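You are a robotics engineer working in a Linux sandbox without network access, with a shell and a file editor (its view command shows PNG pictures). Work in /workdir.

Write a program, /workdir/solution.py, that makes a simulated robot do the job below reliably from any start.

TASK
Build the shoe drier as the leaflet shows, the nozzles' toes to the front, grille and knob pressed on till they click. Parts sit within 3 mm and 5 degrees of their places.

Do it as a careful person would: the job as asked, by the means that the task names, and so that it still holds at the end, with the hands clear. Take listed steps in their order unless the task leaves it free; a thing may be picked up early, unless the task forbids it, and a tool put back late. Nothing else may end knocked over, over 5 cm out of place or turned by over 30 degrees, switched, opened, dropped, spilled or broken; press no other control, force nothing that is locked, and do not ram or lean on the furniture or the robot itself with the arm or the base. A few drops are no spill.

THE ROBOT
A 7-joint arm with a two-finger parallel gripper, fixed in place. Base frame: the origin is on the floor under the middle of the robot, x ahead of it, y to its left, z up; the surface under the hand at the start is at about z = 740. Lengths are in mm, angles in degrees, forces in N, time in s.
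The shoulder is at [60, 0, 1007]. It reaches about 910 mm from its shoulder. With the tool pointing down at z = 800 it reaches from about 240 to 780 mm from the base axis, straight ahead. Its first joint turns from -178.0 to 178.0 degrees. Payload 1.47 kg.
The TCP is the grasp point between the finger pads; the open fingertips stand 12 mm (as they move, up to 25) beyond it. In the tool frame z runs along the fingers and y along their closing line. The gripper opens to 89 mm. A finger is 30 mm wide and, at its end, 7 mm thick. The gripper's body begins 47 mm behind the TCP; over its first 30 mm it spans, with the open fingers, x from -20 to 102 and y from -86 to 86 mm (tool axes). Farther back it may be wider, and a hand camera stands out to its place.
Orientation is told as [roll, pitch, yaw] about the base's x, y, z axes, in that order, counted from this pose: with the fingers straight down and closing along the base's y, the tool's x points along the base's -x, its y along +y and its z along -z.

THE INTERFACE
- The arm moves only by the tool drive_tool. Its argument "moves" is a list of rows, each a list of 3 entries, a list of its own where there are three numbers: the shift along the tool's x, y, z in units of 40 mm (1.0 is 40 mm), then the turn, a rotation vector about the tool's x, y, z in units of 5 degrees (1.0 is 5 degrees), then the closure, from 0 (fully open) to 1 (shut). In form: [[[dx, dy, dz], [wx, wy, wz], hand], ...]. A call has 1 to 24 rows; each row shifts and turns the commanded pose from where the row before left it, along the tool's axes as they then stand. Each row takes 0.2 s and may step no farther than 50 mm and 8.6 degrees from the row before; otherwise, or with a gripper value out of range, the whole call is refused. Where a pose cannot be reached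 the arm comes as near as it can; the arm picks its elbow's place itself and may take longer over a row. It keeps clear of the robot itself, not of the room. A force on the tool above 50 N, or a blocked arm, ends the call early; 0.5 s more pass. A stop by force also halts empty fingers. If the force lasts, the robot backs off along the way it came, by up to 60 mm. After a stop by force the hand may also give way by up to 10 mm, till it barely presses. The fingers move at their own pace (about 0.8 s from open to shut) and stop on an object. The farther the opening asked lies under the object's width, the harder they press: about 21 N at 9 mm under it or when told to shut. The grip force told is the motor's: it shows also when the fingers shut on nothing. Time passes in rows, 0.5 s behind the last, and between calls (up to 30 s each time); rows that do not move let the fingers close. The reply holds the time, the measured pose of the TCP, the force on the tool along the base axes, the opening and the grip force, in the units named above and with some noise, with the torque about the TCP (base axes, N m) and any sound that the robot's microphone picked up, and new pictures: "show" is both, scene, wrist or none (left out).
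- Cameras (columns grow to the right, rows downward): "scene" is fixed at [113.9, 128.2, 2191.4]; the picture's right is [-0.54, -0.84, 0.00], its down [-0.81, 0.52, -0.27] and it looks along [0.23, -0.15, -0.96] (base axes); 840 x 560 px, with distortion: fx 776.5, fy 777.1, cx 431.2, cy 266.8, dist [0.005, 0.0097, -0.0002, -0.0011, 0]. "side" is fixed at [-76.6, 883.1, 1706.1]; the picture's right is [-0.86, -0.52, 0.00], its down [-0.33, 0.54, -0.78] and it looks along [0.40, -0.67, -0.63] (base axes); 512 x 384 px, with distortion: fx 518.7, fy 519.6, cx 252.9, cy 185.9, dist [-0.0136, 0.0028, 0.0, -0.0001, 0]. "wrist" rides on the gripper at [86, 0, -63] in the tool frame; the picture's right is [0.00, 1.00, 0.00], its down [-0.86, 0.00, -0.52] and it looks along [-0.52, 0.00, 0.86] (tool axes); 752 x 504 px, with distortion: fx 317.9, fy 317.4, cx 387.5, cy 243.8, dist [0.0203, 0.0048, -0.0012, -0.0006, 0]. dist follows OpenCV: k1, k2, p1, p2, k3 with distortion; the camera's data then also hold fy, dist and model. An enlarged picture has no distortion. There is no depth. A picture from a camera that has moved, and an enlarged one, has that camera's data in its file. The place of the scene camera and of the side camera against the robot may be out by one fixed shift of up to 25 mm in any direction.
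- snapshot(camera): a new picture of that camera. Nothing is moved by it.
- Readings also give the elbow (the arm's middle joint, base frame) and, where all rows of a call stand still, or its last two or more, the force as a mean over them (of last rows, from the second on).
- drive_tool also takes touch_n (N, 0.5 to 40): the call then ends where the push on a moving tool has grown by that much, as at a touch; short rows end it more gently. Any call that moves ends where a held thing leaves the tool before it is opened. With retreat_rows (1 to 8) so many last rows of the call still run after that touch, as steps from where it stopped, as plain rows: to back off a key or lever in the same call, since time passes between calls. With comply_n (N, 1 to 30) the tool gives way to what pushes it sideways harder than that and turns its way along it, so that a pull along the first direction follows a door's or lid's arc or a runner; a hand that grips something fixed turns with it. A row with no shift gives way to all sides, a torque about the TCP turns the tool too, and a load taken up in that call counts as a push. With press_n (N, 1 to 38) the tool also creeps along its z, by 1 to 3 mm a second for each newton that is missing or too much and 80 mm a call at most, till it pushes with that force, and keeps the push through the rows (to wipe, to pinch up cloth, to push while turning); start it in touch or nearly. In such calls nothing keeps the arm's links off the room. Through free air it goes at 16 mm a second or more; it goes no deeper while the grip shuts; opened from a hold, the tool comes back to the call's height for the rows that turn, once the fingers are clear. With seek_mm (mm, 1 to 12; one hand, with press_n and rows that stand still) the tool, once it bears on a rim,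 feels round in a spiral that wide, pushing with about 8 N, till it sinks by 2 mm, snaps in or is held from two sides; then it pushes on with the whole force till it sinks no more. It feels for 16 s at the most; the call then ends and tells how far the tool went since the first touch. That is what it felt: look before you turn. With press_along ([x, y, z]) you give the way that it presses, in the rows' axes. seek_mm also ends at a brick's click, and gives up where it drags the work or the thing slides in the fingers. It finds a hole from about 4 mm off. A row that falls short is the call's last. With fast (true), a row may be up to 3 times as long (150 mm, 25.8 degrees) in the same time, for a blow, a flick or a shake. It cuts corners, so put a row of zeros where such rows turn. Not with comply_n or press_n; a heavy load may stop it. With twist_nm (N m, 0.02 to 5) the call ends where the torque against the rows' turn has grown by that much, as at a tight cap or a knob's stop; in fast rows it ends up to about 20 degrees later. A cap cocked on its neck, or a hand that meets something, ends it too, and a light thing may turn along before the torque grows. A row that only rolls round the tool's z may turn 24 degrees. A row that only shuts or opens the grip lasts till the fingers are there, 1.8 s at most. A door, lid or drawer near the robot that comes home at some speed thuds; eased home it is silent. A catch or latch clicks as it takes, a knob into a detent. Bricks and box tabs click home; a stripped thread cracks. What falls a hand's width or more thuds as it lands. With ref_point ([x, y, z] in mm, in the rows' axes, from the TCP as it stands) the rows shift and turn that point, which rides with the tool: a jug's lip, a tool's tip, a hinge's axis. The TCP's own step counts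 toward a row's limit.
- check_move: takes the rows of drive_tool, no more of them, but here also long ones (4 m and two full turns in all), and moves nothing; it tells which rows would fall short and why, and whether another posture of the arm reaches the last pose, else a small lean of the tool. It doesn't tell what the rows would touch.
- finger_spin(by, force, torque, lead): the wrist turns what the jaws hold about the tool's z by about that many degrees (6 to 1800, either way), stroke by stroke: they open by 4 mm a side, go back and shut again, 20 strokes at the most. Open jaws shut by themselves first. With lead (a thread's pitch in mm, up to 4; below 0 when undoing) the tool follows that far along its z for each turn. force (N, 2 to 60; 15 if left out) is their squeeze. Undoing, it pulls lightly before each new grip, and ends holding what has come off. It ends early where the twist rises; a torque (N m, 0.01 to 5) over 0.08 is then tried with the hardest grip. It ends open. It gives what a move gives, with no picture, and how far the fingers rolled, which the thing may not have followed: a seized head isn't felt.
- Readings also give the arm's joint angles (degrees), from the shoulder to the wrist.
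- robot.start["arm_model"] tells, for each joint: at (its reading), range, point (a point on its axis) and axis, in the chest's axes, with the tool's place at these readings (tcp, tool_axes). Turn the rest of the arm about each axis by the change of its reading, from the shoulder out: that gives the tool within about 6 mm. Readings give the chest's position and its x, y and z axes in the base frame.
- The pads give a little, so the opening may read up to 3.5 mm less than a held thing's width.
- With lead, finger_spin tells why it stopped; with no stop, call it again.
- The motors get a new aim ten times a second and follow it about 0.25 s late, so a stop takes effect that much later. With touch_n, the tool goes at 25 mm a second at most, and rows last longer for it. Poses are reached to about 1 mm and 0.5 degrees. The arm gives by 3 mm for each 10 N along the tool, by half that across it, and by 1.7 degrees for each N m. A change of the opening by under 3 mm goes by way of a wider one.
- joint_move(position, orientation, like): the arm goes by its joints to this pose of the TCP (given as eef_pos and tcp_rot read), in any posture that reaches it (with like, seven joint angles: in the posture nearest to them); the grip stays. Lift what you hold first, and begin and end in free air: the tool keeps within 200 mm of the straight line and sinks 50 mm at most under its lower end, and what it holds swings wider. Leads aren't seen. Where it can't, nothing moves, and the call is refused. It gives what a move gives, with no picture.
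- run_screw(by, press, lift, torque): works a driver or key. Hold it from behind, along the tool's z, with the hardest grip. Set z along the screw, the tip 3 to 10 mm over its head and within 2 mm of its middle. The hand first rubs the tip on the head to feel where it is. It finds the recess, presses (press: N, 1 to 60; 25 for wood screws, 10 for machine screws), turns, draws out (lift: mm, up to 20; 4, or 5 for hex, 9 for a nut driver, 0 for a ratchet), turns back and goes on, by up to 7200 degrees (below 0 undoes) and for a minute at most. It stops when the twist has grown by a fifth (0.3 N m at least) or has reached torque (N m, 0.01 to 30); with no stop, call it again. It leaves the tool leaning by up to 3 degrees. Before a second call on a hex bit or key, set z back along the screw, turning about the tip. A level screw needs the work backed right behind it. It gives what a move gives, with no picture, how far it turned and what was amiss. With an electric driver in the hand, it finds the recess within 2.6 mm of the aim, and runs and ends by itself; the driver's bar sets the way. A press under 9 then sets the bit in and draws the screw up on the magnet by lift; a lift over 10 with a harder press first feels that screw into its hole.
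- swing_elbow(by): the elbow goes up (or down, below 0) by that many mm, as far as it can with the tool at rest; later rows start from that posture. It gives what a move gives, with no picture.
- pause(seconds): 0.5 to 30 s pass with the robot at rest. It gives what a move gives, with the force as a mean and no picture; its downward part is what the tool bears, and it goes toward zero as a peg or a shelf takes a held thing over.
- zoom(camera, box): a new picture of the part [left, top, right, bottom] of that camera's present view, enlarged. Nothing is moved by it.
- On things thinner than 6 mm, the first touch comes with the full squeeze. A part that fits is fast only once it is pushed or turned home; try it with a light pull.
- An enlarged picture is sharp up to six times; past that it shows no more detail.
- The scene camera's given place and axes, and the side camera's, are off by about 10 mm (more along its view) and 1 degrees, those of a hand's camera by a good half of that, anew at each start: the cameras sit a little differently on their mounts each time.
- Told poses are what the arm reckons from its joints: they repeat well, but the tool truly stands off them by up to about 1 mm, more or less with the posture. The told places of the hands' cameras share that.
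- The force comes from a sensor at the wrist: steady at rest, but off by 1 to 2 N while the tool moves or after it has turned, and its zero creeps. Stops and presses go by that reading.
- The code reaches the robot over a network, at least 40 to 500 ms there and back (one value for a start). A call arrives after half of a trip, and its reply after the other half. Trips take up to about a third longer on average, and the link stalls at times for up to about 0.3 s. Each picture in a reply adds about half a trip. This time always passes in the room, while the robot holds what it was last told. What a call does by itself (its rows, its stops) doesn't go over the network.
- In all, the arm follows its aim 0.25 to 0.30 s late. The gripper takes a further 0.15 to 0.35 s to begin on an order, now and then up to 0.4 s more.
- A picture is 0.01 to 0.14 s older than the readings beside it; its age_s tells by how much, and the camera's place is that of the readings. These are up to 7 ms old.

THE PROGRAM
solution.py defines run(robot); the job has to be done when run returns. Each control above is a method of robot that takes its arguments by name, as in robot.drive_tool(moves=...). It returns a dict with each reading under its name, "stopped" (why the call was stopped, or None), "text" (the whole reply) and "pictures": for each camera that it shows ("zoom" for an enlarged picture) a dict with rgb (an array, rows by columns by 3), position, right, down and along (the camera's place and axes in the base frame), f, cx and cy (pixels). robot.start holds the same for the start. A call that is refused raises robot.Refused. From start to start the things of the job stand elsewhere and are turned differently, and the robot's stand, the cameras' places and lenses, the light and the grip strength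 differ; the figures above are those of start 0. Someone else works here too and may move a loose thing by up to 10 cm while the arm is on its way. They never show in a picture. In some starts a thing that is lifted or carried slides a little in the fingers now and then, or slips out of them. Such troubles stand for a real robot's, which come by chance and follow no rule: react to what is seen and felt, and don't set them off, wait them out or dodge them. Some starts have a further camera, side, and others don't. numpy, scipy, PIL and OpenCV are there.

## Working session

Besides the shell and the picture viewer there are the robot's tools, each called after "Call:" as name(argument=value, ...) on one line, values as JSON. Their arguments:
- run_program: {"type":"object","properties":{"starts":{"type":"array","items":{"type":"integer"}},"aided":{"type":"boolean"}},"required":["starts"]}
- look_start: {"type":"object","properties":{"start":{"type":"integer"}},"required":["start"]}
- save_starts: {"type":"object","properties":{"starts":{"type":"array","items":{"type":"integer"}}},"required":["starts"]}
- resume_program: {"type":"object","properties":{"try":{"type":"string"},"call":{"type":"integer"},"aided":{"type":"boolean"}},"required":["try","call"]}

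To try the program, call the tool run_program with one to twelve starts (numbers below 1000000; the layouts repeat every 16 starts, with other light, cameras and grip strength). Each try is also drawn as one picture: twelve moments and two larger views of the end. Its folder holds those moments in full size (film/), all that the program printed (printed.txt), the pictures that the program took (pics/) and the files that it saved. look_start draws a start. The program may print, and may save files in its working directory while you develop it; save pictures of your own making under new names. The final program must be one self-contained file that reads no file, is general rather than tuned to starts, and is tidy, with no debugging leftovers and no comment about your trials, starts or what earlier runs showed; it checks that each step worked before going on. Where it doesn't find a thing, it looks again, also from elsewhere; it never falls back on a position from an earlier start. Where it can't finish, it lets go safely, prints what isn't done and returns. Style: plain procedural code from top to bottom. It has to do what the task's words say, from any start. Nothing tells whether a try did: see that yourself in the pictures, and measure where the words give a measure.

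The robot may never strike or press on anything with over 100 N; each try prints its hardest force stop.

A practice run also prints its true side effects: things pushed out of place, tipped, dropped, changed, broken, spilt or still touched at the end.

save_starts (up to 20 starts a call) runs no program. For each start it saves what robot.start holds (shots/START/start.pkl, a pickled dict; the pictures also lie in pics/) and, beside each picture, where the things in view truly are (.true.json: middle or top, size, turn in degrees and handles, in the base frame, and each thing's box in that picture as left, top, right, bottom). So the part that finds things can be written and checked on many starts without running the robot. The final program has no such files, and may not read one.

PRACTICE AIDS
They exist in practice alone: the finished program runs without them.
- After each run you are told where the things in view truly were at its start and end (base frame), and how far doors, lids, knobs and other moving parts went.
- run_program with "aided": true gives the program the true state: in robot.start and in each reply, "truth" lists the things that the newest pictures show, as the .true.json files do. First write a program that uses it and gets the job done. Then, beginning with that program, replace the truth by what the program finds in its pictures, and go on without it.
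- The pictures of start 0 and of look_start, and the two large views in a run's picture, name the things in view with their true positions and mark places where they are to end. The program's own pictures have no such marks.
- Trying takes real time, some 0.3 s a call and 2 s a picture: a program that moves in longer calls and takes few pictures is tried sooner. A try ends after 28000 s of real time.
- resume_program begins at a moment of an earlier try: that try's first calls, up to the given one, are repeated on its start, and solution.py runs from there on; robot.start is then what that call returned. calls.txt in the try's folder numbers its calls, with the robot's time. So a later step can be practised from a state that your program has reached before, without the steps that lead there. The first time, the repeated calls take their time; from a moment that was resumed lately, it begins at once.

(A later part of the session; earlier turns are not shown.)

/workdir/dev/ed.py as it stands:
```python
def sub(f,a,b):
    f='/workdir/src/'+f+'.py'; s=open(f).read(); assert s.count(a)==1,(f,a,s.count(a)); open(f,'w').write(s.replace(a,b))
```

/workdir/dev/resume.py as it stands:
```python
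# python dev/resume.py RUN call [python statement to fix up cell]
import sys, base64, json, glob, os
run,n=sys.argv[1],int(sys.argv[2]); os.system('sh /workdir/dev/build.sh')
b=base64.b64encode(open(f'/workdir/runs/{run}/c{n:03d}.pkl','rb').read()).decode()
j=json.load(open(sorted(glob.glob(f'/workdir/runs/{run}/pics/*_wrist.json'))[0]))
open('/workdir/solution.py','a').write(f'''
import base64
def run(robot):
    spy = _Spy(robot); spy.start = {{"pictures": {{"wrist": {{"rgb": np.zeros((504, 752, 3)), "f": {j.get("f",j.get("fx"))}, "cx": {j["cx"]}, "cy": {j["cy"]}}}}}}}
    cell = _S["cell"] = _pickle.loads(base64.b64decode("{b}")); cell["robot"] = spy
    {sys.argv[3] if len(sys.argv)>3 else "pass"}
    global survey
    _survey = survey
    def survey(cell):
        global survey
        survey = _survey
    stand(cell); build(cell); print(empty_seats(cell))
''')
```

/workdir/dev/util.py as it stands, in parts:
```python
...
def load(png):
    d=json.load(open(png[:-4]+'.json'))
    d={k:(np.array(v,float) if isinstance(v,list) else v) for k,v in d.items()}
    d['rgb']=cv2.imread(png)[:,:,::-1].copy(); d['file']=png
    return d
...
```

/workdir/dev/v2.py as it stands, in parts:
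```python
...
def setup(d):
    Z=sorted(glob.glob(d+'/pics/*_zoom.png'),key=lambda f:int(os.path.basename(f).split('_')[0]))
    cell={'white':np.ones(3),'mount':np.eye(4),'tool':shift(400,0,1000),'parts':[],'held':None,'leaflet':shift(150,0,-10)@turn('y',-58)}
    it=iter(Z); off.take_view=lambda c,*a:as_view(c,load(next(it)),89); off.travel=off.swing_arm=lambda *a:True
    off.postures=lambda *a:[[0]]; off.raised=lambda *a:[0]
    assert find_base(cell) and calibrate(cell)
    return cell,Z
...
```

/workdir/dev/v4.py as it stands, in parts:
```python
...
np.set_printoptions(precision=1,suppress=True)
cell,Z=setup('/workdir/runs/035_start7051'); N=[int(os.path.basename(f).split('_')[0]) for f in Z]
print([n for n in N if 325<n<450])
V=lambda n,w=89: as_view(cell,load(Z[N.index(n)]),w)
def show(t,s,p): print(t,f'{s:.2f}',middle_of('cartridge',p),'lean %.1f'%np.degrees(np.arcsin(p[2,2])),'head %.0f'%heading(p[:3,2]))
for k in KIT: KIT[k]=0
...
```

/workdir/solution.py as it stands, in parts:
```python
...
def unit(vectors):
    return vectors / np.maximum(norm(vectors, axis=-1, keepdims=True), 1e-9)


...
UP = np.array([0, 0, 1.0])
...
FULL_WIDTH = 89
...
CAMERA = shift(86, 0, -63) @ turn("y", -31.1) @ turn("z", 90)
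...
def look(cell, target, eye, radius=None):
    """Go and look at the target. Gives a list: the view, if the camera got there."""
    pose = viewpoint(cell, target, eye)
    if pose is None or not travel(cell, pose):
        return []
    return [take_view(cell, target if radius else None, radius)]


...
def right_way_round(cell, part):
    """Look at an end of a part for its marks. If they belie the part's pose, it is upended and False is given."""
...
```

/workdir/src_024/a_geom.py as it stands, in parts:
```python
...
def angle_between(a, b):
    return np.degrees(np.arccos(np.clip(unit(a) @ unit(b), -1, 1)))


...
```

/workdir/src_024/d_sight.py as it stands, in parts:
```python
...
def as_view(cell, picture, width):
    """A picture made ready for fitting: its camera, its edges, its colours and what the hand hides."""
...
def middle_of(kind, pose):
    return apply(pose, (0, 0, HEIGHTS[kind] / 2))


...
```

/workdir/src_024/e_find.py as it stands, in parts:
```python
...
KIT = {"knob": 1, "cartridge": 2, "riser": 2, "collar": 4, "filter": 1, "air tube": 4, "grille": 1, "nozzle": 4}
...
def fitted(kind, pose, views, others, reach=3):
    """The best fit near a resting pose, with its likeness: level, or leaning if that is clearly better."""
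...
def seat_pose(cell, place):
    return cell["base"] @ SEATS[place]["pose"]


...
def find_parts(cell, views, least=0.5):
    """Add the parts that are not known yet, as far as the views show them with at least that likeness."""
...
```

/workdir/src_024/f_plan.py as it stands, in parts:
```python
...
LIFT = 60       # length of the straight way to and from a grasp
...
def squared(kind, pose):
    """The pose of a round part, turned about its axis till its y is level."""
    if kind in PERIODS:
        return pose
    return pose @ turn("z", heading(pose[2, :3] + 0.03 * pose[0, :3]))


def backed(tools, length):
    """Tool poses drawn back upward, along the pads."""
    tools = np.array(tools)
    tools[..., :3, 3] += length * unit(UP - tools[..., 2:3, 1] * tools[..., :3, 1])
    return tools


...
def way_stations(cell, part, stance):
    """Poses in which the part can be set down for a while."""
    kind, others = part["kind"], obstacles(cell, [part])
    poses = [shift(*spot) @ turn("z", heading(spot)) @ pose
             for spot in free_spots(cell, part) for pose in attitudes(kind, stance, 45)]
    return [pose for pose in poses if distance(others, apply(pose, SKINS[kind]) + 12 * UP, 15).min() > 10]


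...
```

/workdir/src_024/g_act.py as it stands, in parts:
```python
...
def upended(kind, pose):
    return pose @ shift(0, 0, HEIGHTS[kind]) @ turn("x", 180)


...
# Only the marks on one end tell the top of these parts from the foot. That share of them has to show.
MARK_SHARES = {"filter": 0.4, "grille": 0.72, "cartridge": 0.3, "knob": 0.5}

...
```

```bash
cd /workdir/dev && cat > v6.py <<'E'
import sys; sys.argv=sys.argv[:1]
from v2 import *
np.set_printoptions(precision=1,suppress=True)
cell,Z=setup('/workdir/runs/035_start7051'); N=[int(os.path.basename(f).split('_')[0]) for f in Z]
V=lambda n,w=89: as_view(cell,load(Z[N.index(n)]),w)
for k in KIT: KIT[k]=0
KIT['cartridge']=2
views=[V(n) for n in (335,341,345)]
cell['parts']=[{'kind':'cartridge','pose':seat_pose(cell,2),'place':2}]; find_parts(cell,views); p=cell['parts'][1]['pose']; m=middle_of('cartridge',p)
c=V(360,33)
for n in (356,335,341,345,351):
  for start in (p,upended('cartridge',p)):
    v=V(n); s,q=fitted('cartridge',start,[c,v],[],2)
    print(n,'parallax %.0f'%angle_between(v['pose'][:3,3]-m,c['pose'][:3,3]-m),f'{s:.2f}',middle_of('cartridge',q),'lean %.1f'%np.degrees(np.arcsin(q[2,2])))
E
python v6.py; grep -n "def advance" -A26 ../src/g_act.py
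```

```text
356 parallax 5 0.71 [479.9 264.4 766.9] lean -1.3
356 parallax 5 0.73 [481.2 265.1 766.8] lean 1.3
335 parallax 9 0.70 [479.7 265.  760.8] lean 0.0
335 parallax 9 0.71 [480.9 265.6 760.8] lean -0.0
341 parallax 19 0.73 [479.9 265.4 765.7] lean 1.6
341 parallax 19 0.70 [480.7 265.9 766.4] lean 1.3
345 parallax 19 0.74 [479.7 264.9 760.8] lean -0.0
345 parallax 19 0.68 [480.3 266.1 756.1] lean 1.4
351 parallax 53 0.76 [480.2 264.  760.8] lean -0.0
351 parallax 53 0.75 [481.4 264.6 760.8] lean 0.0
361:def advance(cell, place, looked_round):
362-    """Make one move toward filling a seat. True if the move came off."""
363-    kind, goal = SEATS[place]["kind"], seat_pose(cell, place)
364-    loose = [part for part in cell["parts"] if part["kind"] == kind and part["place"] is None]
365-    way = best_plan(cell, loose, goal)
366-    if way is None:
367-        trace("NO PLAN", place)
368-        for part in loose:
369-            forget(cell, part)
370-        look_round(cell, (loose[0]["pose"] if loose else goal)[:3, 3])
371-        return False
372-    part = way["part"]
373-    trace("PLAN", place, part["kind"], part["pose"][:3, 3], way["cost"], angle_between(way["grasp"][:3, 2], -UP), way["width"], len(way["stations"]))
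374-    middle, cell["width"] = middle_of(part["kind"], part["pose"]), FULL_WIDTH
375-    if not right_way_round(cell, part):
376-        return True
377-    views = look(cell, middle, middle + 320 * UP)
378-    done = (looked_round or review(cell, views)) and pick(cell, way, views) and see_grip(cell)
379-    if done:
380-        done = put_down(cell, way["stations"]) if way["stations"] else fit_on(cell, place)
381-    if not done:
382-        trace("FAILED")
383-        free_hand(cell)
384-        look_round(cell, np.append(cell["tool"][:2, 3], cell["base"][2, 3]))
385-    return done
386-
387-
```

```bash
cd /workdir && rm -rf src_034 && cp -r src src_034 && cd dev && grep -n "def extraction" -A20 ../src/f_plan.py && python - <<'E'
from ed import sub
sub('g_act','''    middle, cell["width"] = middle_of(part["kind"], part["pose"]), FULL_WIDTH
    if not right_way_round(cell, part):
        return True
    views = look(cell, middle, middle + 320 * UP)
''','''    cell["width"] = FULL_WIDTH
    if not right_way_round(cell, part):
        return True
    views = views_before(cell, part, way["grasp"])
''')
sub('g_act','''def pick(cell, way, views):
''','''def views_before(cell, part, grasp):
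    """A view of a part from above; and one from aside, to tell its height, if the close look won't be aslant."""
    middle = middle_of(part["kind"], part["pose"])
    camera = backed(squared(part["kind"], part["pose"]) @ grasp, LIFT) @ CAMERA
    views = look(cell, middle, middle + 320 * UP)
    if angle_between(camera[:3, 3] - middle, UP) < 18:
        views += look(cell, middle, middle + 240 * UP + 190 * unit(np.cross(UP, middle)), 90)
    return views


def pick(cell, way, views):
''')
sub('g_act','moves[place] > 14 or failures[place] > 7','moves[place] > 24 or failures[place] > 11')
sub('f_plan','''    if not holds:
        return {"cost": np.inf}
''','''    stations = [station for stance in ("standing", "lying") for station in way_stations(cell, part, stance)
                if norm(middle_of(kind, station) - middle_of(kind, pose)) > 50]
    if not (holds and stations):
        return {"cost": np.inf}
''')
sub('f_plan','''            "stations": way_stations(cell, part, "standing") + way_stations(cell, part, "lying")}''','''            "stations": stations}''')
E
cd /workdir && python dev/resume.py 036_start7051 173 'cell["parts"] = [p for p in cell["parts"] if p["kind"] != "cartridge" or p["place"] is not None]; cell["width"] = 89' && tail -14 solution.py | cut -c1-200; sed -n 300,310p runs/035_start7051/calls.txt
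```

```text
209:def extraction(cell, part):
210-    """A move that takes a part by any pinch that fits, and leaves it where there is more room."""
211-    kind, maps, holds = part["kind"], skyline(cell, [part]), []
212-    pose = squared(kind, part["pose"])
213-    points, facing = apply(pose, skin(SHAPES[kind], 1.2)), heading(pose[:3, 0 if abs(pose[2, 2]) > 0.9 else 2])
214-    for yaw, roll, pitch in itertools.product(range(0, 360, 10), range(-24, 25, 12), range(-40, 41, 20)):
215-        frame = turn("z", facing + yaw) @ POINTING_DOWN @ turn("XY", (roll, pitch))
216-        holds += pinches(cell, maps, moved_to(frame, middle_of(kind, pose)), points)
217-    if not holds:
218-        return {"cost": np.inf}
219-    tools, widths, flaws = map(np.array, zip(*holds))
220-    costs = efforts(cell, maps, tools, widths) + flaws + misgivings(cell, tools)
221-    best = costs.argmin()
222-    return {"cost": costs[best], "part": part, "grasp": inv(pose) @ tools[best], "width": widths[best],
223-            "stations": way_stations(cell, part, "standing") + way_stations(cell, part, "lying")}
224-
225-
226-def best_plan(cell, parts, goal):
227-    """The next move that brings one of the parts toward the goal, or makes room for that; or None."""
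228-    for stops in (0, 1, 3):
229-        plans = [way for way in (plan(cell, part, goal, stops) for part in parts) if np.isfinite(way["cost"])]
def run(robot):
    _run(_Spy(robot)); trace("END cpu", _time.process_time())

import base64
def run(robot):
    spy = _Spy(robot); spy.start = {"pictures": {"wrist": {"rgb": np.zeros((504, 752, 3)), "f": 317.9, "cx": 387.5, "cy": 243.8}}}
    cell = _S["cell"] = _pickle.loads(base64.b64decode("gASVuRkAAAAAAAB9lCiMA2FybZR9lCiMAmF0lF2UKEdAUymZmZmZmkfARpmZmZmZmkfATwZmZmZmZkdAXihR64UeuEfAQ4AAAAAAAEdAVXPXCj1wpEfAYyBR64UeuGWMBXJhbmdllF2UKF2U
    cell["parts"] = [p for p in cell["parts"] if p["kind"] != "cartridge" or p["place"] is not None]; cell["width"] = 89
    global survey
    _survey = survey
    def survey(cell):
        global survey
        survey = _survey
    stand(cell); build(cell); print(empty_seats(cell))
300 466.4 s drive_tool
301 466.6 s zoom
302 467.9 s drive_tool
303 469.5 s joint_move
304 470.5 s drive_tool
305 470.7 s zoom
306 487.3 s drive_tool
307 489.0 s joint_move
308 490.8 s joint_move
309 491.8 s drive_tool
310 492.0 s zoom
```

Call:
resume_program(try="035_start7051", call=305)

```text
start 7051: the program ran to its end; ended at 3481 s after 1843 calls; force stops 0; side effects: none; picture: runs/038_start7051/film.png
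truly, at the start (base frame, mm): drip collar middle [448.0, 487.0, 748.0], turned -22.0 degrees; air tube middle [438.0, 344.0, 792.0], turned -174.0 degrees; nozzle middle [400.0, -175.0, 784.0], turned -90.0 degrees; drip collar middle [353.0, 384.0, 758.0], turned -54.0 degrees; air tube middle [359.0, 530.0, 757.0], turned 176.0 degrees; nozzle middle [400.0, -285.0, 784.0], turned -90.0 degrees; drip collar middle [351.0, 241.0, 758.0], turned -102.0 degrees; air tube middle [554.0, 339.0, 792.0], turned -180.0 degrees; riser tube middle [399.0, -100.0, 782.0], turned -159.0 degrees; nozzle middle [498.0, -180.0, 783.0], turned 129.0 degrees; drip collar middle [623.0, 390.0, 758.0], turned -158.0 degrees; air tube middle [545.0, 522.0, 758.0], turned 177.0 degrees; riser tube middle [660.0, -334.0, 782.0], turned 145.0 degrees; nozzle middle [515.0, -285.0, 784.0], turned -90.0 degrees; charcoal cartridge middle [315.0, -18.0, 762.0], turned -49.0 degrees; charcoal cartridge middle [711.0, -201.0, 762.0], turned 86.0 degrees
truly, at the end (base frame, mm): drip collar middle [507.0, -59.0, 803.0], turned -67.0 degrees; air tube middle [507.0, -59.0, 845.0], turned 59.0 degrees; nozzle middle [500.0, 162.0, 906.0], turned -90.0 degrees; drip collar middle [597.0, -61.0, 803.0], turned -129.0 degrees; air tube middle [602.0, 159.0, 845.0], turned -175.0 degrees; nozzle middle [588.0, 159.0, 956.0], turned -90.0 degrees; drip collar middle [512.0, 161.0, 803.0], turned -59.0 degrees; air tube middle [512.0, 162.0, 845.0], turned 160.0 degrees; riser tube middle [597.0, -61.0, 905.0], turned -144.0 degrees; nozzle middle [585.0, -60.0, 956.0], turned -90.0 degrees; drip collar middle [601.0, 159.0, 803.0], turned -150.0 degrees; air tube middle [597.0, -61.0,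 845.0], turned 135.0 degrees; riser tube middle [601.0, 159.0, 905.0], turned 180.0 degrees; nozzle middle [496.0, -59.0, 906.0], turned -90.0 degrees; charcoal cartridge middle [520.0, 98.0, 817.0], turned -34.0 degrees; charcoal cartridge middle [517.0, 5.0, 817.0], turned -174.0 degrees
[15, 17]
```

```bash
cd /workdir && cp dev/final_034.py solution.py && head -60 runs/038_start7051/log.txt | cut -c1-150; grep -c FAILED runs/038_start7051/log.txt
```

```text
  1  471.8 NO PLAN 3
 15  488.3 in seat cartridge 0.00
 15  488.3 fit cartridge lying 0.68 False [478.75 263.71 760.81] [-0.  1.  0.]
 15  488.3 ROUND 3 {}
 15  488.3 PLAN 3 cartridge [459.45 253.46 760.81] 16.76 125.00 21.00 1
 20  504.9 end cartridge 1.00 1.00 1.00 45.52 s001.jpg
 20  504.9 marks cartridge 1.00 same
 33  522.1 see cartridge 0.74 [1.91 1.48 1.89] 0.60 s002.jpg
 37  529.4 closed 20.90 21.00 [ 0.63 -0.07  0.44] [-0.13 -0.06 -0.27] [-0.20 0.10 0.30] 28.50
 39  531.6 grip cartridge [0.93 0.90 0.89] [ 0.3  -0.96 -0.72] [-0.42  0.14  0.71] s003.jpg
 41  537.4 STOPPED the held thing left the tool; the commanded pose is now the measured one
 41  537.4 FAILED
 56  556.0 in seat cartridge 0.00
 56  556.0 fit cartridge lying 0.78 False [581.54 187.78 805.81] [-0.  1.  0.]
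 56  556.0 ROUND 3 {}
 56  556.0 PLAN 3 cartridge [570.71 168.8  805.81] 6.72 45.00 21.00 0
 61  564.7 end cartridge 1.00 1.00 1.00 44.82 s004.jpg
 61  564.7 marks cartridge 1.00 same
 71  578.0 see cartridge 0.96 [-0.17  0.22  0.  ] 0.00 s005.jpg
 75  585.4 closed 21.60 21.00 [ 0.74 -0.02  0.23] [ 0.3  -0.05 -0.28] [-0.10 0.00 0.20] 27.60
 77  587.5 grip cartridge [0.99 0.97 0.94] [-0.52 -1.09  0.16] [0.34 0.09 0.38] s006.jpg
 83  596.4 grip cartridge [0.99 0.97 0.94] [-0.36  0.12  0.13] [ 0.07 -0.47 -0.21] s007.jpg
 84  596.4 seat base 0.97 158 [ 2.24  2.07 -0.13] [ 0.    0.2  -1.52] s008.jpg
 86  603.1 lowered [ 0.7   0.26 -0.69] [-0.80 0.00 3.80] False
 89  606.3 see cartridge 1.00 [ 0.26 -0.06  0.  ] 0.01 s009.jpg
 89  606.3 LEFT 3 0.26 0.01
 89  606.3 PLAN 4 knob [383.87  30.69 750.66] 1.29 0.00 30.00 0
 94  614.4 end knob 0.77 1.00 1.00 1.08 s010.jpg
 94  614.4 marks knob 0.00 same
102  624.7 see knob 0.99 [0.83 1.37 0.  ] 0.00 s011.jpg
106  632.5 closed 29.50 30.00 [-0.13  1.21 -0.19] [-0.  -0.   0.4] [0.10 0.00 0.60] 27.60
108  634.7 grip knob [0.90 0.88 0.81] [ 0.18 -0.66  0.22] [-0.25 -0.79 -0.17] s012.jpg
112  640.6 grip knob [0.83 0.84 0.81] [-0.44  0.09  0.16] [ 0.11 -2.03  0.1 ] s013.jpg
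113  640.6 seat base 0.70 54 [-0.13  1.25 -0.33] [ 0.   -0.    0.19] s014.jpg
115  645.9 lowered [ 0.78 -0.23 11.68] [-0.10 -0.10 0.60] True
118  649.0 grip knob [0.87 0.85 0.82] [0.   0.02 0.02] [-0.28  0.2   0.55] s015.jpg
119  649.0 seat base 0.71 55 [ 0.16  1.52 -0.43] [ 0.07 -0.06  0.17] s016.jpg
121  654.3 lowered [-0.16 -0.05 11.69] [0.60 -0.20 0.50] True
122  661.0 STOPPED stopped in row 8: it sank and bears again, or is held from two sides; the commanded pose is now the measured one
122  661.0 SOUND [heard: snap]
122  661.0 sought 0.10
125  664.1 see knob 1.00 [2.97 2.44 0.  ] 0.00 s017.jpg
125  664.1 LEFT 4 3.84 0.00
128  671.3 pressed [0.9  0.22 1.98] [-0.20 -0.10 0.80] True
131  675.3 see knob 1.00 [3.  2.4 0. ] 0.00 s018.jpg
131  675.3 LEFT 4 3.84 0.00
134  682.9 pressed [0.69 0.   1.89] [-0.60 -0.10 1.30] True
137  686.9 see knob 0.97 [ 2.91  2.5  -0.  ] 0.00 s019.jpg
137  686.9 LEFT 4 3.84 0.00
140  695.1 pressed [ 0.42 -0.86  1.9 ] [-1.20 0.00 1.70] True
143  699.1 see knob 1.00 [3.12 2.41 0.  ] 0.00 s020.jpg
143  699.1 LEFT 4 3.94 0.00
143  699.1 FAILED
156  715.0 ROUND 3 {}
156  715.0 PLAN 4 knob [508.99  52.56 795.66] 2.64 12.00 30.00 0
160  720.5 end knob 0.77 1.00 1.00 1.18 s021.jpg
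160  720.5 marks knob 0.00 same
168  730.0 see knob 0.97 [ 0.09 -0.05 -0.  ] 0.00 s022.jpg
172  737.1 closed 29.50 30.00 [-0.28 -0.49  0.52] [-0.12 -0.   -0.1 ] [1.90 -0.40 0.90] 28.30
173  739.1 SOUND [heard: pop]
18
```

```bash
cd /workdir && md5sum solution.py dev/final_034.py && ls runs | tail -8 && ls runs/038_start7051 && wc -l src/*.py
```

```text
96670f0cb23f4d1dc6c64791cf63ce4b  solution.py
96670f0cb23f4d1dc6c64791cf63ce4b  dev/final_034.py
035_start7040
035_start7044
035_start7051
036_start7010
036_start7026
036_start7051
037_start7051
038_start7051
c006.pkl
c011.pkl
c015.pkl
c020.pkl
c025.pkl
c029.pkl
c033.pkl
c039.pkl
c048.pkl
c052.pkl
c056.pkl
c061.pkl
c066.pkl
c071.pkl
c077.pkl
c083.pkl
c084.pkl
c089.pkl
c094.pkl
c098.pkl
c1005.pkl
c1007.pkl
c1008.pkl
c1013.pkl
c1017.pkl
c102.pkl
c1021.pkl
c1027.pkl
c1029.pkl
c1030.pkl
c1035.pkl
c1041.pkl
c1046.pkl
c1051.pkl
c1055.pkl
c1059.pkl
c1065.pkl
c1067.pkl
c1068.pkl
c1073.pkl
c1074.pkl
c108.pkl
c1080.pkl
c1086.pkl
c1092.pkl
c1098.pkl
c1103.pkl
c1108.pkl
c1113.pkl
c1117.pkl
c112.pkl
c1121.pkl
c1127.pkl
c1129.pkl
c113.pkl
c1130.pkl
c1135.pkl
c1136.pkl
c1142.pkl
c1148.pkl
c1154.pkl
c1160.pkl
c1165.pkl
c1170.pkl
c1174.pkl
c1178.pkl
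c118.pkl
c1182.pkl
c1188.pkl
c119.pkl
c1190.pkl
c1191.pkl
c1196.pkl
c1200.pkl
c1204.pkl
c1210.pkl
c1212.pkl
c1213.pkl
c1218.pkl
c1224.pkl
c1229.pkl
c1234.pkl
c1238.pkl
c1242.pkl
c1248.pkl
c125.pkl
c1250.pkl
c1251.pkl
c1256.pkl
c1257.pkl
c1263.pkl
c1269.pkl
c1275.pkl
c1281.pkl
c1286.pkl
c1291.pkl
c1295.pkl
c1299.pkl
c1303.pkl
c1309.pkl
c131.pkl
c1311.pkl
c1312.pkl
c1317.pkl
c1318.pkl
c1324.pkl
c1330.pkl
c1336.pkl
c1342.pkl
c1347.pkl
c1352.pkl
c1356.pkl
c1360.pkl
c1364.pkl
c137.pkl
c1370.pkl
c1372.pkl
c1373.pkl
c1378.pkl
c1382.pkl
c1386.pkl
c1392.pkl
c1394.pkl
c1395.pkl
c1400.pkl
c1406.pkl
c1410.pkl
c1415.pkl
c1419.pkl
c1423.pkl
c1429.pkl
c143.pkl
c1431.pkl
c1432.pkl
c1437.pkl
c1438.pkl
c1444.pkl
c1450.pkl
c1456.pkl
c1462.pkl
c1467.pkl
c1472.pkl
c1477.pkl
c148.pkl
c1481.pkl
c1485.pkl
c1491.pkl
c1493.pkl
c1494.pkl
c1499.pkl
c1500.pkl
c1506.pkl
c1512.pkl
c1518.pkl
c152.pkl
c1524.pkl
c1529.pkl
c1534.pkl
c1538.pkl
c1542.pkl
c1546.pkl
c1552.pkl
c1554.pkl
c1555.pkl
c156.pkl
c1560.pkl
c1564.pkl
c1568.pkl
c1574.pkl
c1576.pkl
c1577.pkl
c1582.pkl
c1588.pkl
c1593.pkl
c1598.pkl
c160.pkl
c1602.pkl
c1606.pkl
c1612.pkl
c1614.pkl
c1615.pkl
c1620.pkl
c1621.pkl
c1627.pkl
c1633.pkl
c1639.pkl
c164.pkl
c1645.pkl
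c1650.pkl
c1655.pkl
c1659.pkl
c1663.pkl
c1667.pkl
c1673.pkl
c1675.pkl
c1676.pkl
c168.pkl
c1681.pkl
c1685.pkl
c1689.pkl
c1695.pkl
c1697.pkl
c1698.pkl
c1703.pkl
c1709.pkl
c1714.pkl
c1719.pkl
c1723.pkl
c1727.pkl
c1733.pkl
c1735.pkl
c1736.pkl
c174.pkl
c1741.pkl
c1742.pkl
c1748.pkl
c1754.pkl
c176.pkl
c1760.pkl
c1766.pkl
c177.pkl
c1771.pkl
c1776.pkl
c1781.pkl
c1785.pkl
c1789.pkl
c1795.pkl
c1797.pkl
c1798.pkl
c1803.pkl
c1804.pkl
c1810.pkl
c1816.pkl
c182.pkl
c1822.pkl
c1828.pkl
c183.pkl
c1833.pkl
c1838.pkl
c1843.pkl
c189.pkl
c195.pkl
c201.pkl
c207.pkl
c213.pkl
c217.pkl
c221.pkl
c225.pkl
c229.pkl
c233.pkl
c239.pkl
c241.pkl
c242.pkl
c247.pkl
c248.pkl
c254.pkl
c258.pkl
c262.pkl
c268.pkl
c272.pkl
c273.pkl
c278.pkl
c279.pkl
c285.pkl
c291.pkl
c297.pkl
c303.pkl
c309.pkl
c314.pkl
c318.pkl
c322.pkl
c326.pkl
c332.pkl
c334.pkl
c335.pkl
c340.pkl
c341.pkl
c347.pkl
c353.pkl
c359.pkl
c365.pkl
c371.pkl
c376.pkl
c380.pkl
c384.pkl
c388.pkl
c394.pkl
c396.pkl
c397.pkl
c402.pkl
c404.pkl
c405.pkl
c410.pkl
c415.pkl
c419.pkl
c425.pkl
c430.pkl
c431.pkl
c436.pkl
c441.pkl
c445.pkl
c451.pkl
c455.pkl
c456.pkl
c461.pkl
c465.pkl
c469.pkl
c475.pkl
c480.pkl
c481.pkl
c486.pkl
c491.pkl
c495.pkl
c500.pkl
c506.pkl
c511.pkl
c512.pkl
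c517.pkl
c522.pkl
c526.pkl
c531.pkl
c537.pkl
c542.pkl
c543.pkl
c548.pkl
c553.pkl
c557.pkl
c563.pkl
c573.pkl
c577.pkl
c581.pkl
c585.pkl
c589.pkl
c595.pkl
c599.pkl
c600.pkl
c605.pkl
c609.pkl
c613.pkl
c619.pkl
c623.pkl
c624.pkl
c629.pkl
c633.pkl
c637.pkl
c643.pkl
c647.pkl
c648.pkl
c653.pkl
c658.pkl
c662.pkl
c668.pkl
c672.pkl
c673.pkl
c678.pkl
c683.pkl
c687.pkl
c693.pkl
c697.pkl
c698.pkl
c703.pkl
c707.pkl
c711.pkl
c717.pkl
c721.pkl
c722.pkl
c727.pkl
c731.pkl
c735.pkl
c741.pkl
c745.pkl
c746.pkl
c751.pkl
c756.pkl
c760.pkl
c766.pkl
c770.pkl
c771.pkl
c776.pkl
c782.pkl
c787.pkl
c792.pkl
c796.pkl
c800.pkl
c806.pkl
c808.pkl
c809.pkl
c814.pkl
c815.pkl
c821.pkl
c827.pkl
c833.pkl
c839.pkl
c844.pkl
c849.pkl
c853.pkl
c857.pkl
c861.pkl
c867.pkl
c869.pkl
c870.pkl
c875.pkl
c876.pkl
c882.pkl
c888.pkl
c894.pkl
c900.pkl
c905.pkl
c910.pkl
c914.pkl
c918.pkl
c922.pkl
c928.pkl
c930.pkl
c931.pkl
c936.pkl
c937.pkl
c943.pkl
c949.pkl
c955.pkl
c961.pkl
c966.pkl
c971.pkl
c975.pkl
c981.pkl
c986.pkl
c991.pkl
c995.pkl
c999.pkl
calls.txt
film
film.png
log.txt
pics
printed.txt
replies.txt
s001.jpg
s002.jpg
s003.jpg
s004.jpg
s005.jpg
s006.jpg
s007.jpg
s008.jpg
s009.jpg
s010.jpg
s011.jpg
s012.jpg
s013.jpg
s014.jpg
s015.jpg
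s016.jpg
s017.jpg
s018.jpg
s019.jpg
s020.jpg
s021.jpg
s022.jpg
s023.jpg
s024.jpg
s025.jpg
s026.jpg
s027.jpg
s028.jpg
s029.jpg
s030.jpg
s031.jpg
s032.jpg
s033.jpg
s034.jpg
s035.jpg
s036.jpg
s037.jpg
s038.jpg
s039.jpg
s040.jpg
s041.jpg
s042.jpg
s043.jpg
s044.jpg
s045.jpg
s046.jpg
s047.jpg
s048.jpg
s049.jpg
s050.jpg
s051.jpg
s052.jpg
s053.jpg
s054.jpg
s055.jpg
s056.jpg
s057.jpg
s058.jpg
s059.jpg
s060.jpg
s061.jpg
s062.jpg
s063.jpg
s064.jpg
s065.jpg
s066.jpg
s067.jpg
s068.jpg
s069.jpg
s070.jpg
s071.jpg
s072.jpg
s073.jpg
s074.jpg
s075.jpg
s076.jpg
s077.jpg
s078.jpg
s079.jpg
s080.jpg
s081.jpg
s082.jpg
s083.jpg
s084.jpg
s085.jpg
s086.jpg
s087.jpg
s088.jpg
s089.jpg
s090.jpg
s091.jpg
s092.jpg
s093.jpg
s094.jpg
s095.jpg
s096.jpg
s097.jpg
s098.jpg
s099.jpg
s100.jpg
s101.jpg
s102.jpg
s103.jpg
s104.jpg
s105.jpg
s106.jpg
s107.jpg
s108.jpg
s109.jpg
s110.jpg
s111.jpg
s112.jpg
s113.jpg
s114.jpg
s115.jpg
s116.jpg
s117.jpg
s118.jpg
s119.jpg
s120.jpg
s121.jpg
s122.jpg
s123.jpg
s124.jpg
s125.jpg
s126.jpg
s127.jpg
s128.jpg
s129.jpg
s130.jpg
s131.jpg
s132.jpg
s133.jpg
s134.jpg
s135.jpg
s136.jpg
s137.jpg
s138.jpg
s139.jpg
s140.jpg
s141.jpg
s142.jpg
s143.jpg
s144.jpg
s145.jpg
s146.jpg
s147.jpg
s148.jpg
s149.jpg
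s150.jpg
s151.jpg
s152.jpg
s153.jpg
s154.jpg
s155.jpg
s156.jpg
s157.jpg
s158.jpg
s159.jpg
s160.jpg
s161.jpg
s162.jpg
s163.jpg
s164.jpg
s165.jpg
s166.jpg
s167.jpg
s168.jpg
s169.jpg
s170.jpg
s171.jpg
s172.jpg
s173.jpg
s174.jpg
s175.jpg
s176.jpg
s177.jpg
s178.jpg
s179.jpg
s180.jpg
s181.jpg
s182.jpg
s183.jpg
s184.jpg
s185.jpg
s186.jpg
s187.jpg
s188.jpg
s189.jpg
s190.jpg
s191.jpg
s192.jpg
s193.jpg
s194.jpg
s195.jpg
s196.jpg
s197.jpg
s198.jpg
s199.jpg
s200.jpg
s201.jpg
s202.jpg
s203.jpg
s204.jpg
s205.jpg
s206.jpg
s207.jpg
s208.jpg
s209.jpg
s210.jpg
s211.jpg
s212.jpg
s213.jpg
s214.jpg
s215.jpg
s216.jpg
s217.jpg
s218.jpg
s219.jpg
s220.jpg
s221.jpg
s222.jpg
s223.jpg
s224.jpg
s225.jpg
s226.jpg
s227.jpg
s228.jpg
s229.jpg
s230.jpg
s231.jpg
s232.jpg
s233.jpg
s234.jpg
s235.jpg
s236.jpg
s237.jpg
s238.jpg
s239.jpg
s240.jpg
s241.jpg
s242.jpg
s243.jpg
s244.jpg
s245.jpg
s246.jpg
s247.jpg
s248.jpg
s249.jpg
s250.jpg
s251.jpg
s252.jpg
s253.jpg
s254.jpg
s255.jpg
s256.jpg
s257.jpg
s258.jpg
s259.jpg
s260.jpg
s261.jpg
s262.jpg
s263.jpg
s264.jpg
s265.jpg
s266.jpg
s267.jpg
s268.jpg
s269.jpg
s270.jpg
s271.jpg
s272.jpg
s273.jpg
s274.jpg
s275.jpg
s276.jpg
s277.jpg
s278.jpg
s279.jpg
s280.jpg
s281.jpg
s282.jpg
s283.jpg
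s284.jpg
s285.jpg
s286.jpg
s287.jpg
s288.jpg
s289.jpg
s290.jpg
s291.jpg
s292.jpg
s293.jpg
s294.jpg
s295.jpg
s296.jpg
s297.jpg
s298.jpg
s299.jpg
s300.jpg
s301.jpg
s302.jpg
s303.jpg
s304.jpg
s305.jpg
s306.jpg
s307.jpg
s308.jpg
s309.jpg
s310.jpg
s311.jpg
s312.jpg
s313.jpg
s314.jpg
s315.jpg
s316.jpg
s317.jpg
s318.jpg
s319.jpg
s320.jpg
s321.jpg
s322.jpg
s323.jpg
s324.jpg
s325.jpg
solution.py
  210 src/a_geom.py
  107 src/b_model.py
  183 src/c_arm.py
  344 src/d_sight.py
  233 src/e_find.py
  239 src/f_plan.py
  447 src/g_act.py
 1763 total
```

```bash
cd /workdir && head -120 runs/038_start7051/log.txt | cut -c1-260
```

```text
  1  471.8 NO PLAN 3
 15  488.3 in seat cartridge 0.00
 15  488.3 fit cartridge lying 0.68 False [478.75 263.71 760.81] [-0.  1.  0.]
 15  488.3 ROUND 3 {}
 15  488.3 PLAN 3 cartridge [459.45 253.46 760.81] 16.76 125.00 21.00 1
 20  504.9 end cartridge 1.00 1.00 1.00 45.52 s001.jpg
 20  504.9 marks cartridge 1.00 same
 33  522.1 see cartridge 0.74 [1.91 1.48 1.89] 0.60 s002.jpg
 37  529.4 closed 20.90 21.00 [ 0.63 -0.07  0.44] [-0.13 -0.06 -0.27] [-0.20 0.10 0.30] 28.50
 39  531.6 grip cartridge [0.93 0.90 0.89] [ 0.3  -0.96 -0.72] [-0.42  0.14  0.71] s003.jpg
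 41  537.4 STOPPED the held thing left the tool; the commanded pose is now the measured one
 41  537.4 FAILED
 56  556.0 in seat cartridge 0.00
 56  556.0 fit cartridge lying 0.78 False [581.54 187.78 805.81] [-0.  1.  0.]
 56  556.0 ROUND 3 {}
 56  556.0 PLAN 3 cartridge [570.71 168.8  805.81] 6.72 45.00 21.00 0
 61  564.7 end cartridge 1.00 1.00 1.00 44.82 s004.jpg
 61  564.7 marks cartridge 1.00 same
 71  578.0 see cartridge 0.96 [-0.17  0.22  0.  ] 0.00 s005.jpg
 75  585.4 closed 21.60 21.00 [ 0.74 -0.02  0.23] [ 0.3  -0.05 -0.28] [-0.10 0.00 0.20] 27.60
 77  587.5 grip cartridge [0.99 0.97 0.94] [-0.52 -1.09  0.16] [0.34 0.09 0.38] s006.jpg
 83  596.4 grip cartridge [0.99 0.97 0.94] [-0.36  0.12  0.13] [ 0.07 -0.47 -0.21] s007.jpg
 84  596.4 seat base 0.97 158 [ 2.24  2.07 -0.13] [ 0.    0.2  -1.52] s008.jpg
 86  603.1 lowered [ 0.7   0.26 -0.69] [-0.80 0.00 3.80] False
 89  606.3 see cartridge 1.00 [ 0.26 -0.06  0.  ] 0.01 s009.jpg
 89  606.3 LEFT 3 0.26 0.01
 89  606.3 PLAN 4 knob [383.87  30.69 750.66] 1.29 0.00 30.00 0
 94  614.4 end knob 0.77 1.00 1.00 1.08 s010.jpg
 94  614.4 marks knob 0.00 same
102  624.7 see knob 0.99 [0.83 1.37 0.  ] 0.00 s011.jpg
106  632.5 closed 29.50 30.00 [-0.13  1.21 -0.19] [-0.  -0.   0.4] [0.10 0.00 0.60] 27.60
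108  634.7 grip knob [0.90 0.88 0.81] [ 0.18 -0.66  0.22] [-0.25 -0.79 -0.17] s012.jpg
112  640.6 grip knob [0.83 0.84 0.81] [-0.44  0.09  0.16] [ 0.11 -2.03  0.1 ] s013.jpg
113  640.6 seat base 0.70 54 [-0.13  1.25 -0.33] [ 0.   -0.    0.19] s014.jpg
115  645.9 lowered [ 0.78 -0.23 11.68] [-0.10 -0.10 0.60] True
118  649.0 grip knob [0.87 0.85 0.82] [0.   0.02 0.02] [-0.28  0.2   0.55] s015.jpg
119  649.0 seat base 0.71 55 [ 0.16  1.52 -0.43] [ 0.07 -0.06  0.17] s016.jpg
121  654.3 lowered [-0.16 -0.05 11.69] [0.60 -0.20 0.50] True
122  661.0 STOPPED stopped in row 8: it sank and bears again, or is held from two sides; the commanded pose is now the measured one
122  661.0 SOUND [heard: snap]
122  661.0 sought 0.10
125  664.1 see knob 1.00 [2.97 2.44 0.  ] 0.00 s017.jpg
125  664.1 LEFT 4 3.84 0.00
128  671.3 pressed [0.9  0.22 1.98] [-0.20 -0.10 0.80] True
131  675.3 see knob 1.00 [3.  2.4 0. ] 0.00 s018.jpg
131  675.3 LEFT 4 3.84 0.00
134  682.9 pressed [0.69 0.   1.89] [-0.60 -0.10 1.30] True
137  686.9 see knob 0.97 [ 2.91  2.5  -0.  ] 0.00 s019.jpg
137  686.9 LEFT 4 3.84 0.00
140  695.1 pressed [ 0.42 -0.86  1.9 ] [-1.20 0.00 1.70] True
143  699.1 see knob 1.00 [3.12 2.41 0.  ] 0.00 s020.jpg
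143  699.1 LEFT 4 3.94 0.00
143  699.1 FAILED
156  715.0 ROUND 3 {}
156  715.0 PLAN 4 knob [508.99  52.56 795.66] 2.64 12.00 30.00 0
160  720.5 end knob 0.77 1.00 1.00 1.18 s021.jpg
160  720.5 marks knob 0.00 same
168  730.0 see knob 0.97 [ 0.09 -0.05 -0.  ] 0.00 s022.jpg
172  737.1 closed 29.50 30.00 [-0.28 -0.49  0.52] [-0.12 -0.   -0.1 ] [1.90 -0.40 0.90] 28.30
173  739.1 SOUND [heard: pop]
174  739.1 grip knob [0.85 0.87 0.83] [-0.19 -0.53 -0.17] [-0.43 -3.02  0.49] s023.jpg
176  741.2 grip knob [0.87 0.87 0.84] [-0.16 -0.14  0.16] [0.47 0.03 0.37] s024.jpg
177  741.2 seat base 0.76 63 [-1.16 -0.7  -0.96] [0.12 0.06 0.37] s025.jpg
179  746.5 lowered [ 0.2  -0.39 11.7 ] [-0.60 0.20 0.60] True
182  749.5 grip knob [0.90 0.88 0.86] [ 0.03 -0.06 -0.03] [0.13 0.01 0.03] s026.jpg
183  749.5 seat base 0.76 68 [-0.77  1.27 -0.02] [0.05 0.28 0.12] s027.jpg
185  754.9 lowered [ 0.28  0.39 11.38] [0.10 0.30 0.70] True
186  761.5 STOPPED stopped in row 8: it sank and bears again, or is held from two sides; the commanded pose is now the measured one
186  761.5 SOUND [heard: snap]
186  761.5 sought -0.13
189  764.9 see knob 0.96 [2.5  1.97 0.  ] 0.00 s028.jpg
189  764.9 LEFT 4 3.18 0.00
192  772.2 pressed [ 0.73 -0.57  2.69] [-0.40 0.00 0.60] True
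195  775.9 see knob 0.97 [2.39 2.04 0.  ] 0.00 s029.jpg
195  775.9 LEFT 4 3.14 0.00
198  784.1 pressed [-0.34 -0.2   2.51] [-0.90 -0.30 1.30] True
201  787.8 see knob 0.94 [2.42 2.18 0.  ] 0.01 s030.jpg
201  787.8 LEFT 4 3.26 0.01
204  795.7 pressed [-0.44 -0.17  2.54] [-1.20 0.20 2.40] True
207  799.5 see knob 0.93 [2.26 2.14 0.  ] 0.00 s031.jpg
207  799.5 LEFT 4 3.12 0.00
207  799.5 FAILED
221  816.3 ROUND 3 {}
221  816.3 PLAN 4 knob [508.01  52.5  795.66] 2.64 12.00 30.00 0
225  822.0 end knob 0.77 1.00 1.00 0.91 s032.jpg
225  822.0 marks knob 0.00 same
233  831.7 see knob 0.92 [ 0.55 -0.12 -0.  ] 0.00 s033.jpg
237  839.3 closed 29.90 30.00 [-0.39 -0.6  -0.1 ] [-0.25  0.29 -0.46] [1.70 -0.10 0.30] 27.80
238  841.5 SOUND [heard: pop]
239  841.5 grip knob [0.87 0.84 0.84] [ 0.14 -0.74  0.08] [-0.07 -1.91  0.28] s034.jpg
241  843.6 grip knob [0.87 0.85 0.83] [ 0.11 -0.03 -0.23] [ 0.19 -0.34 -0.17] s035.jpg
242  843.6 seat base 0.88 65 [1.83 1.02 0.18] [ 0.1  -0.14 -1.16] s036.jpg
244  849.0 lowered [ 0.73  0.31 11.41] [-0.30 -0.20 1.00] True
247  852.1 grip knob [0.87 0.86 0.82] [-0.02 -0.01  0.02] [-0.05 -0.09  0.28] s037.jpg
248  852.1 seat base 0.88 64 [ 1.75  1.64 -0.14] [-0.08 -0.14 -1.16] s038.jpg
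250  857.5 lowered [ 0.35  0.04 11.33] [0.00 -0.10 0.70] True
251  862.0 STOPPED stopped in row 8: it sank and bears again, or is held from two sides; the commanded pose is now the measured one
251  862.0 SOUND [heard: snap]
251  862.0 sought -0.08
254  865.2 see knob 1.00 [1.72 1.45 0.  ] 0.00 s039.jpg
254  865.2 LEFT 4 2.25 0.00
254  865.2 PLAN 5 collar [622.53 391.25 750.66] 1.40 0.00 54.00 0
262  879.7 see collar 0.98 [ 0.03  0.03 -0.  ] 0.00 s040.jpg
266  888.2 closed 53.60 54.00 [ 1.07 -0.22  0.7 ] [-0.2 -0.  -0.1] [0.00 -0.10 0.20] 27.90
268  890.4 grip collar [0.97 0.95 0.92] [-0.03 -0.62  0.34] [-0.21 -0.33  0.57] s041.jpg
272  895.6 grip collar [0.96 0.94 0.92] [-0.06  0.02  0.08] [-0.   -0.13  0.01] s042.jpg
273  895.6 seat base 1.00 58 [ 5.71 -0.89 -0.47] [-0.18 -0.04 -1.36] s043.jpg
275  903.3 lowered [0.33 1.18 7.6 ] [-0.10 0.20 1.00] True
278  906.8 grip collar [0.97 0.94 0.92] [ 0.    0.03 -0.17] [-0.22  0.06 -0.32] s044.jpg
279  906.8 seat base 1.00 58 [ 5.79 -0.74 -0.32] [-0.18 -0.04 -1.39] s045.jpg
281  914.7 lowered [ 0.95 -0.11  6.06] [-0.20 -0.60 0.20] True
282  924.9 STOPPED stopped in row 8: it sank and bears again, or is held from two sides; the commanded pose is now the measured one
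282  924.9 sought -1.15
285  928.4 see collar 0.96 [ 4.51  0.38 -0.  ] 0.01 s046.jpg
285  928.4 LEFT 5 4.53 0.01
288  936.0 pressed [0.72 0.05 0.1 ] [-0.40 0.10 0.80] True
291  939.9 see collar 0.97 [ 4.41  0.27 -0.  ] 0.01 s047.jpg
291  939.9 LEFT 5 4.42 0.01
294  947.6 pressed [0.04 0.71 0.26] [-0.80 -0.30 1.40] True
297  951.5 see collar 0.98 [ 4.85  0.17 -0.  ] 0.01 s048.jpg
```

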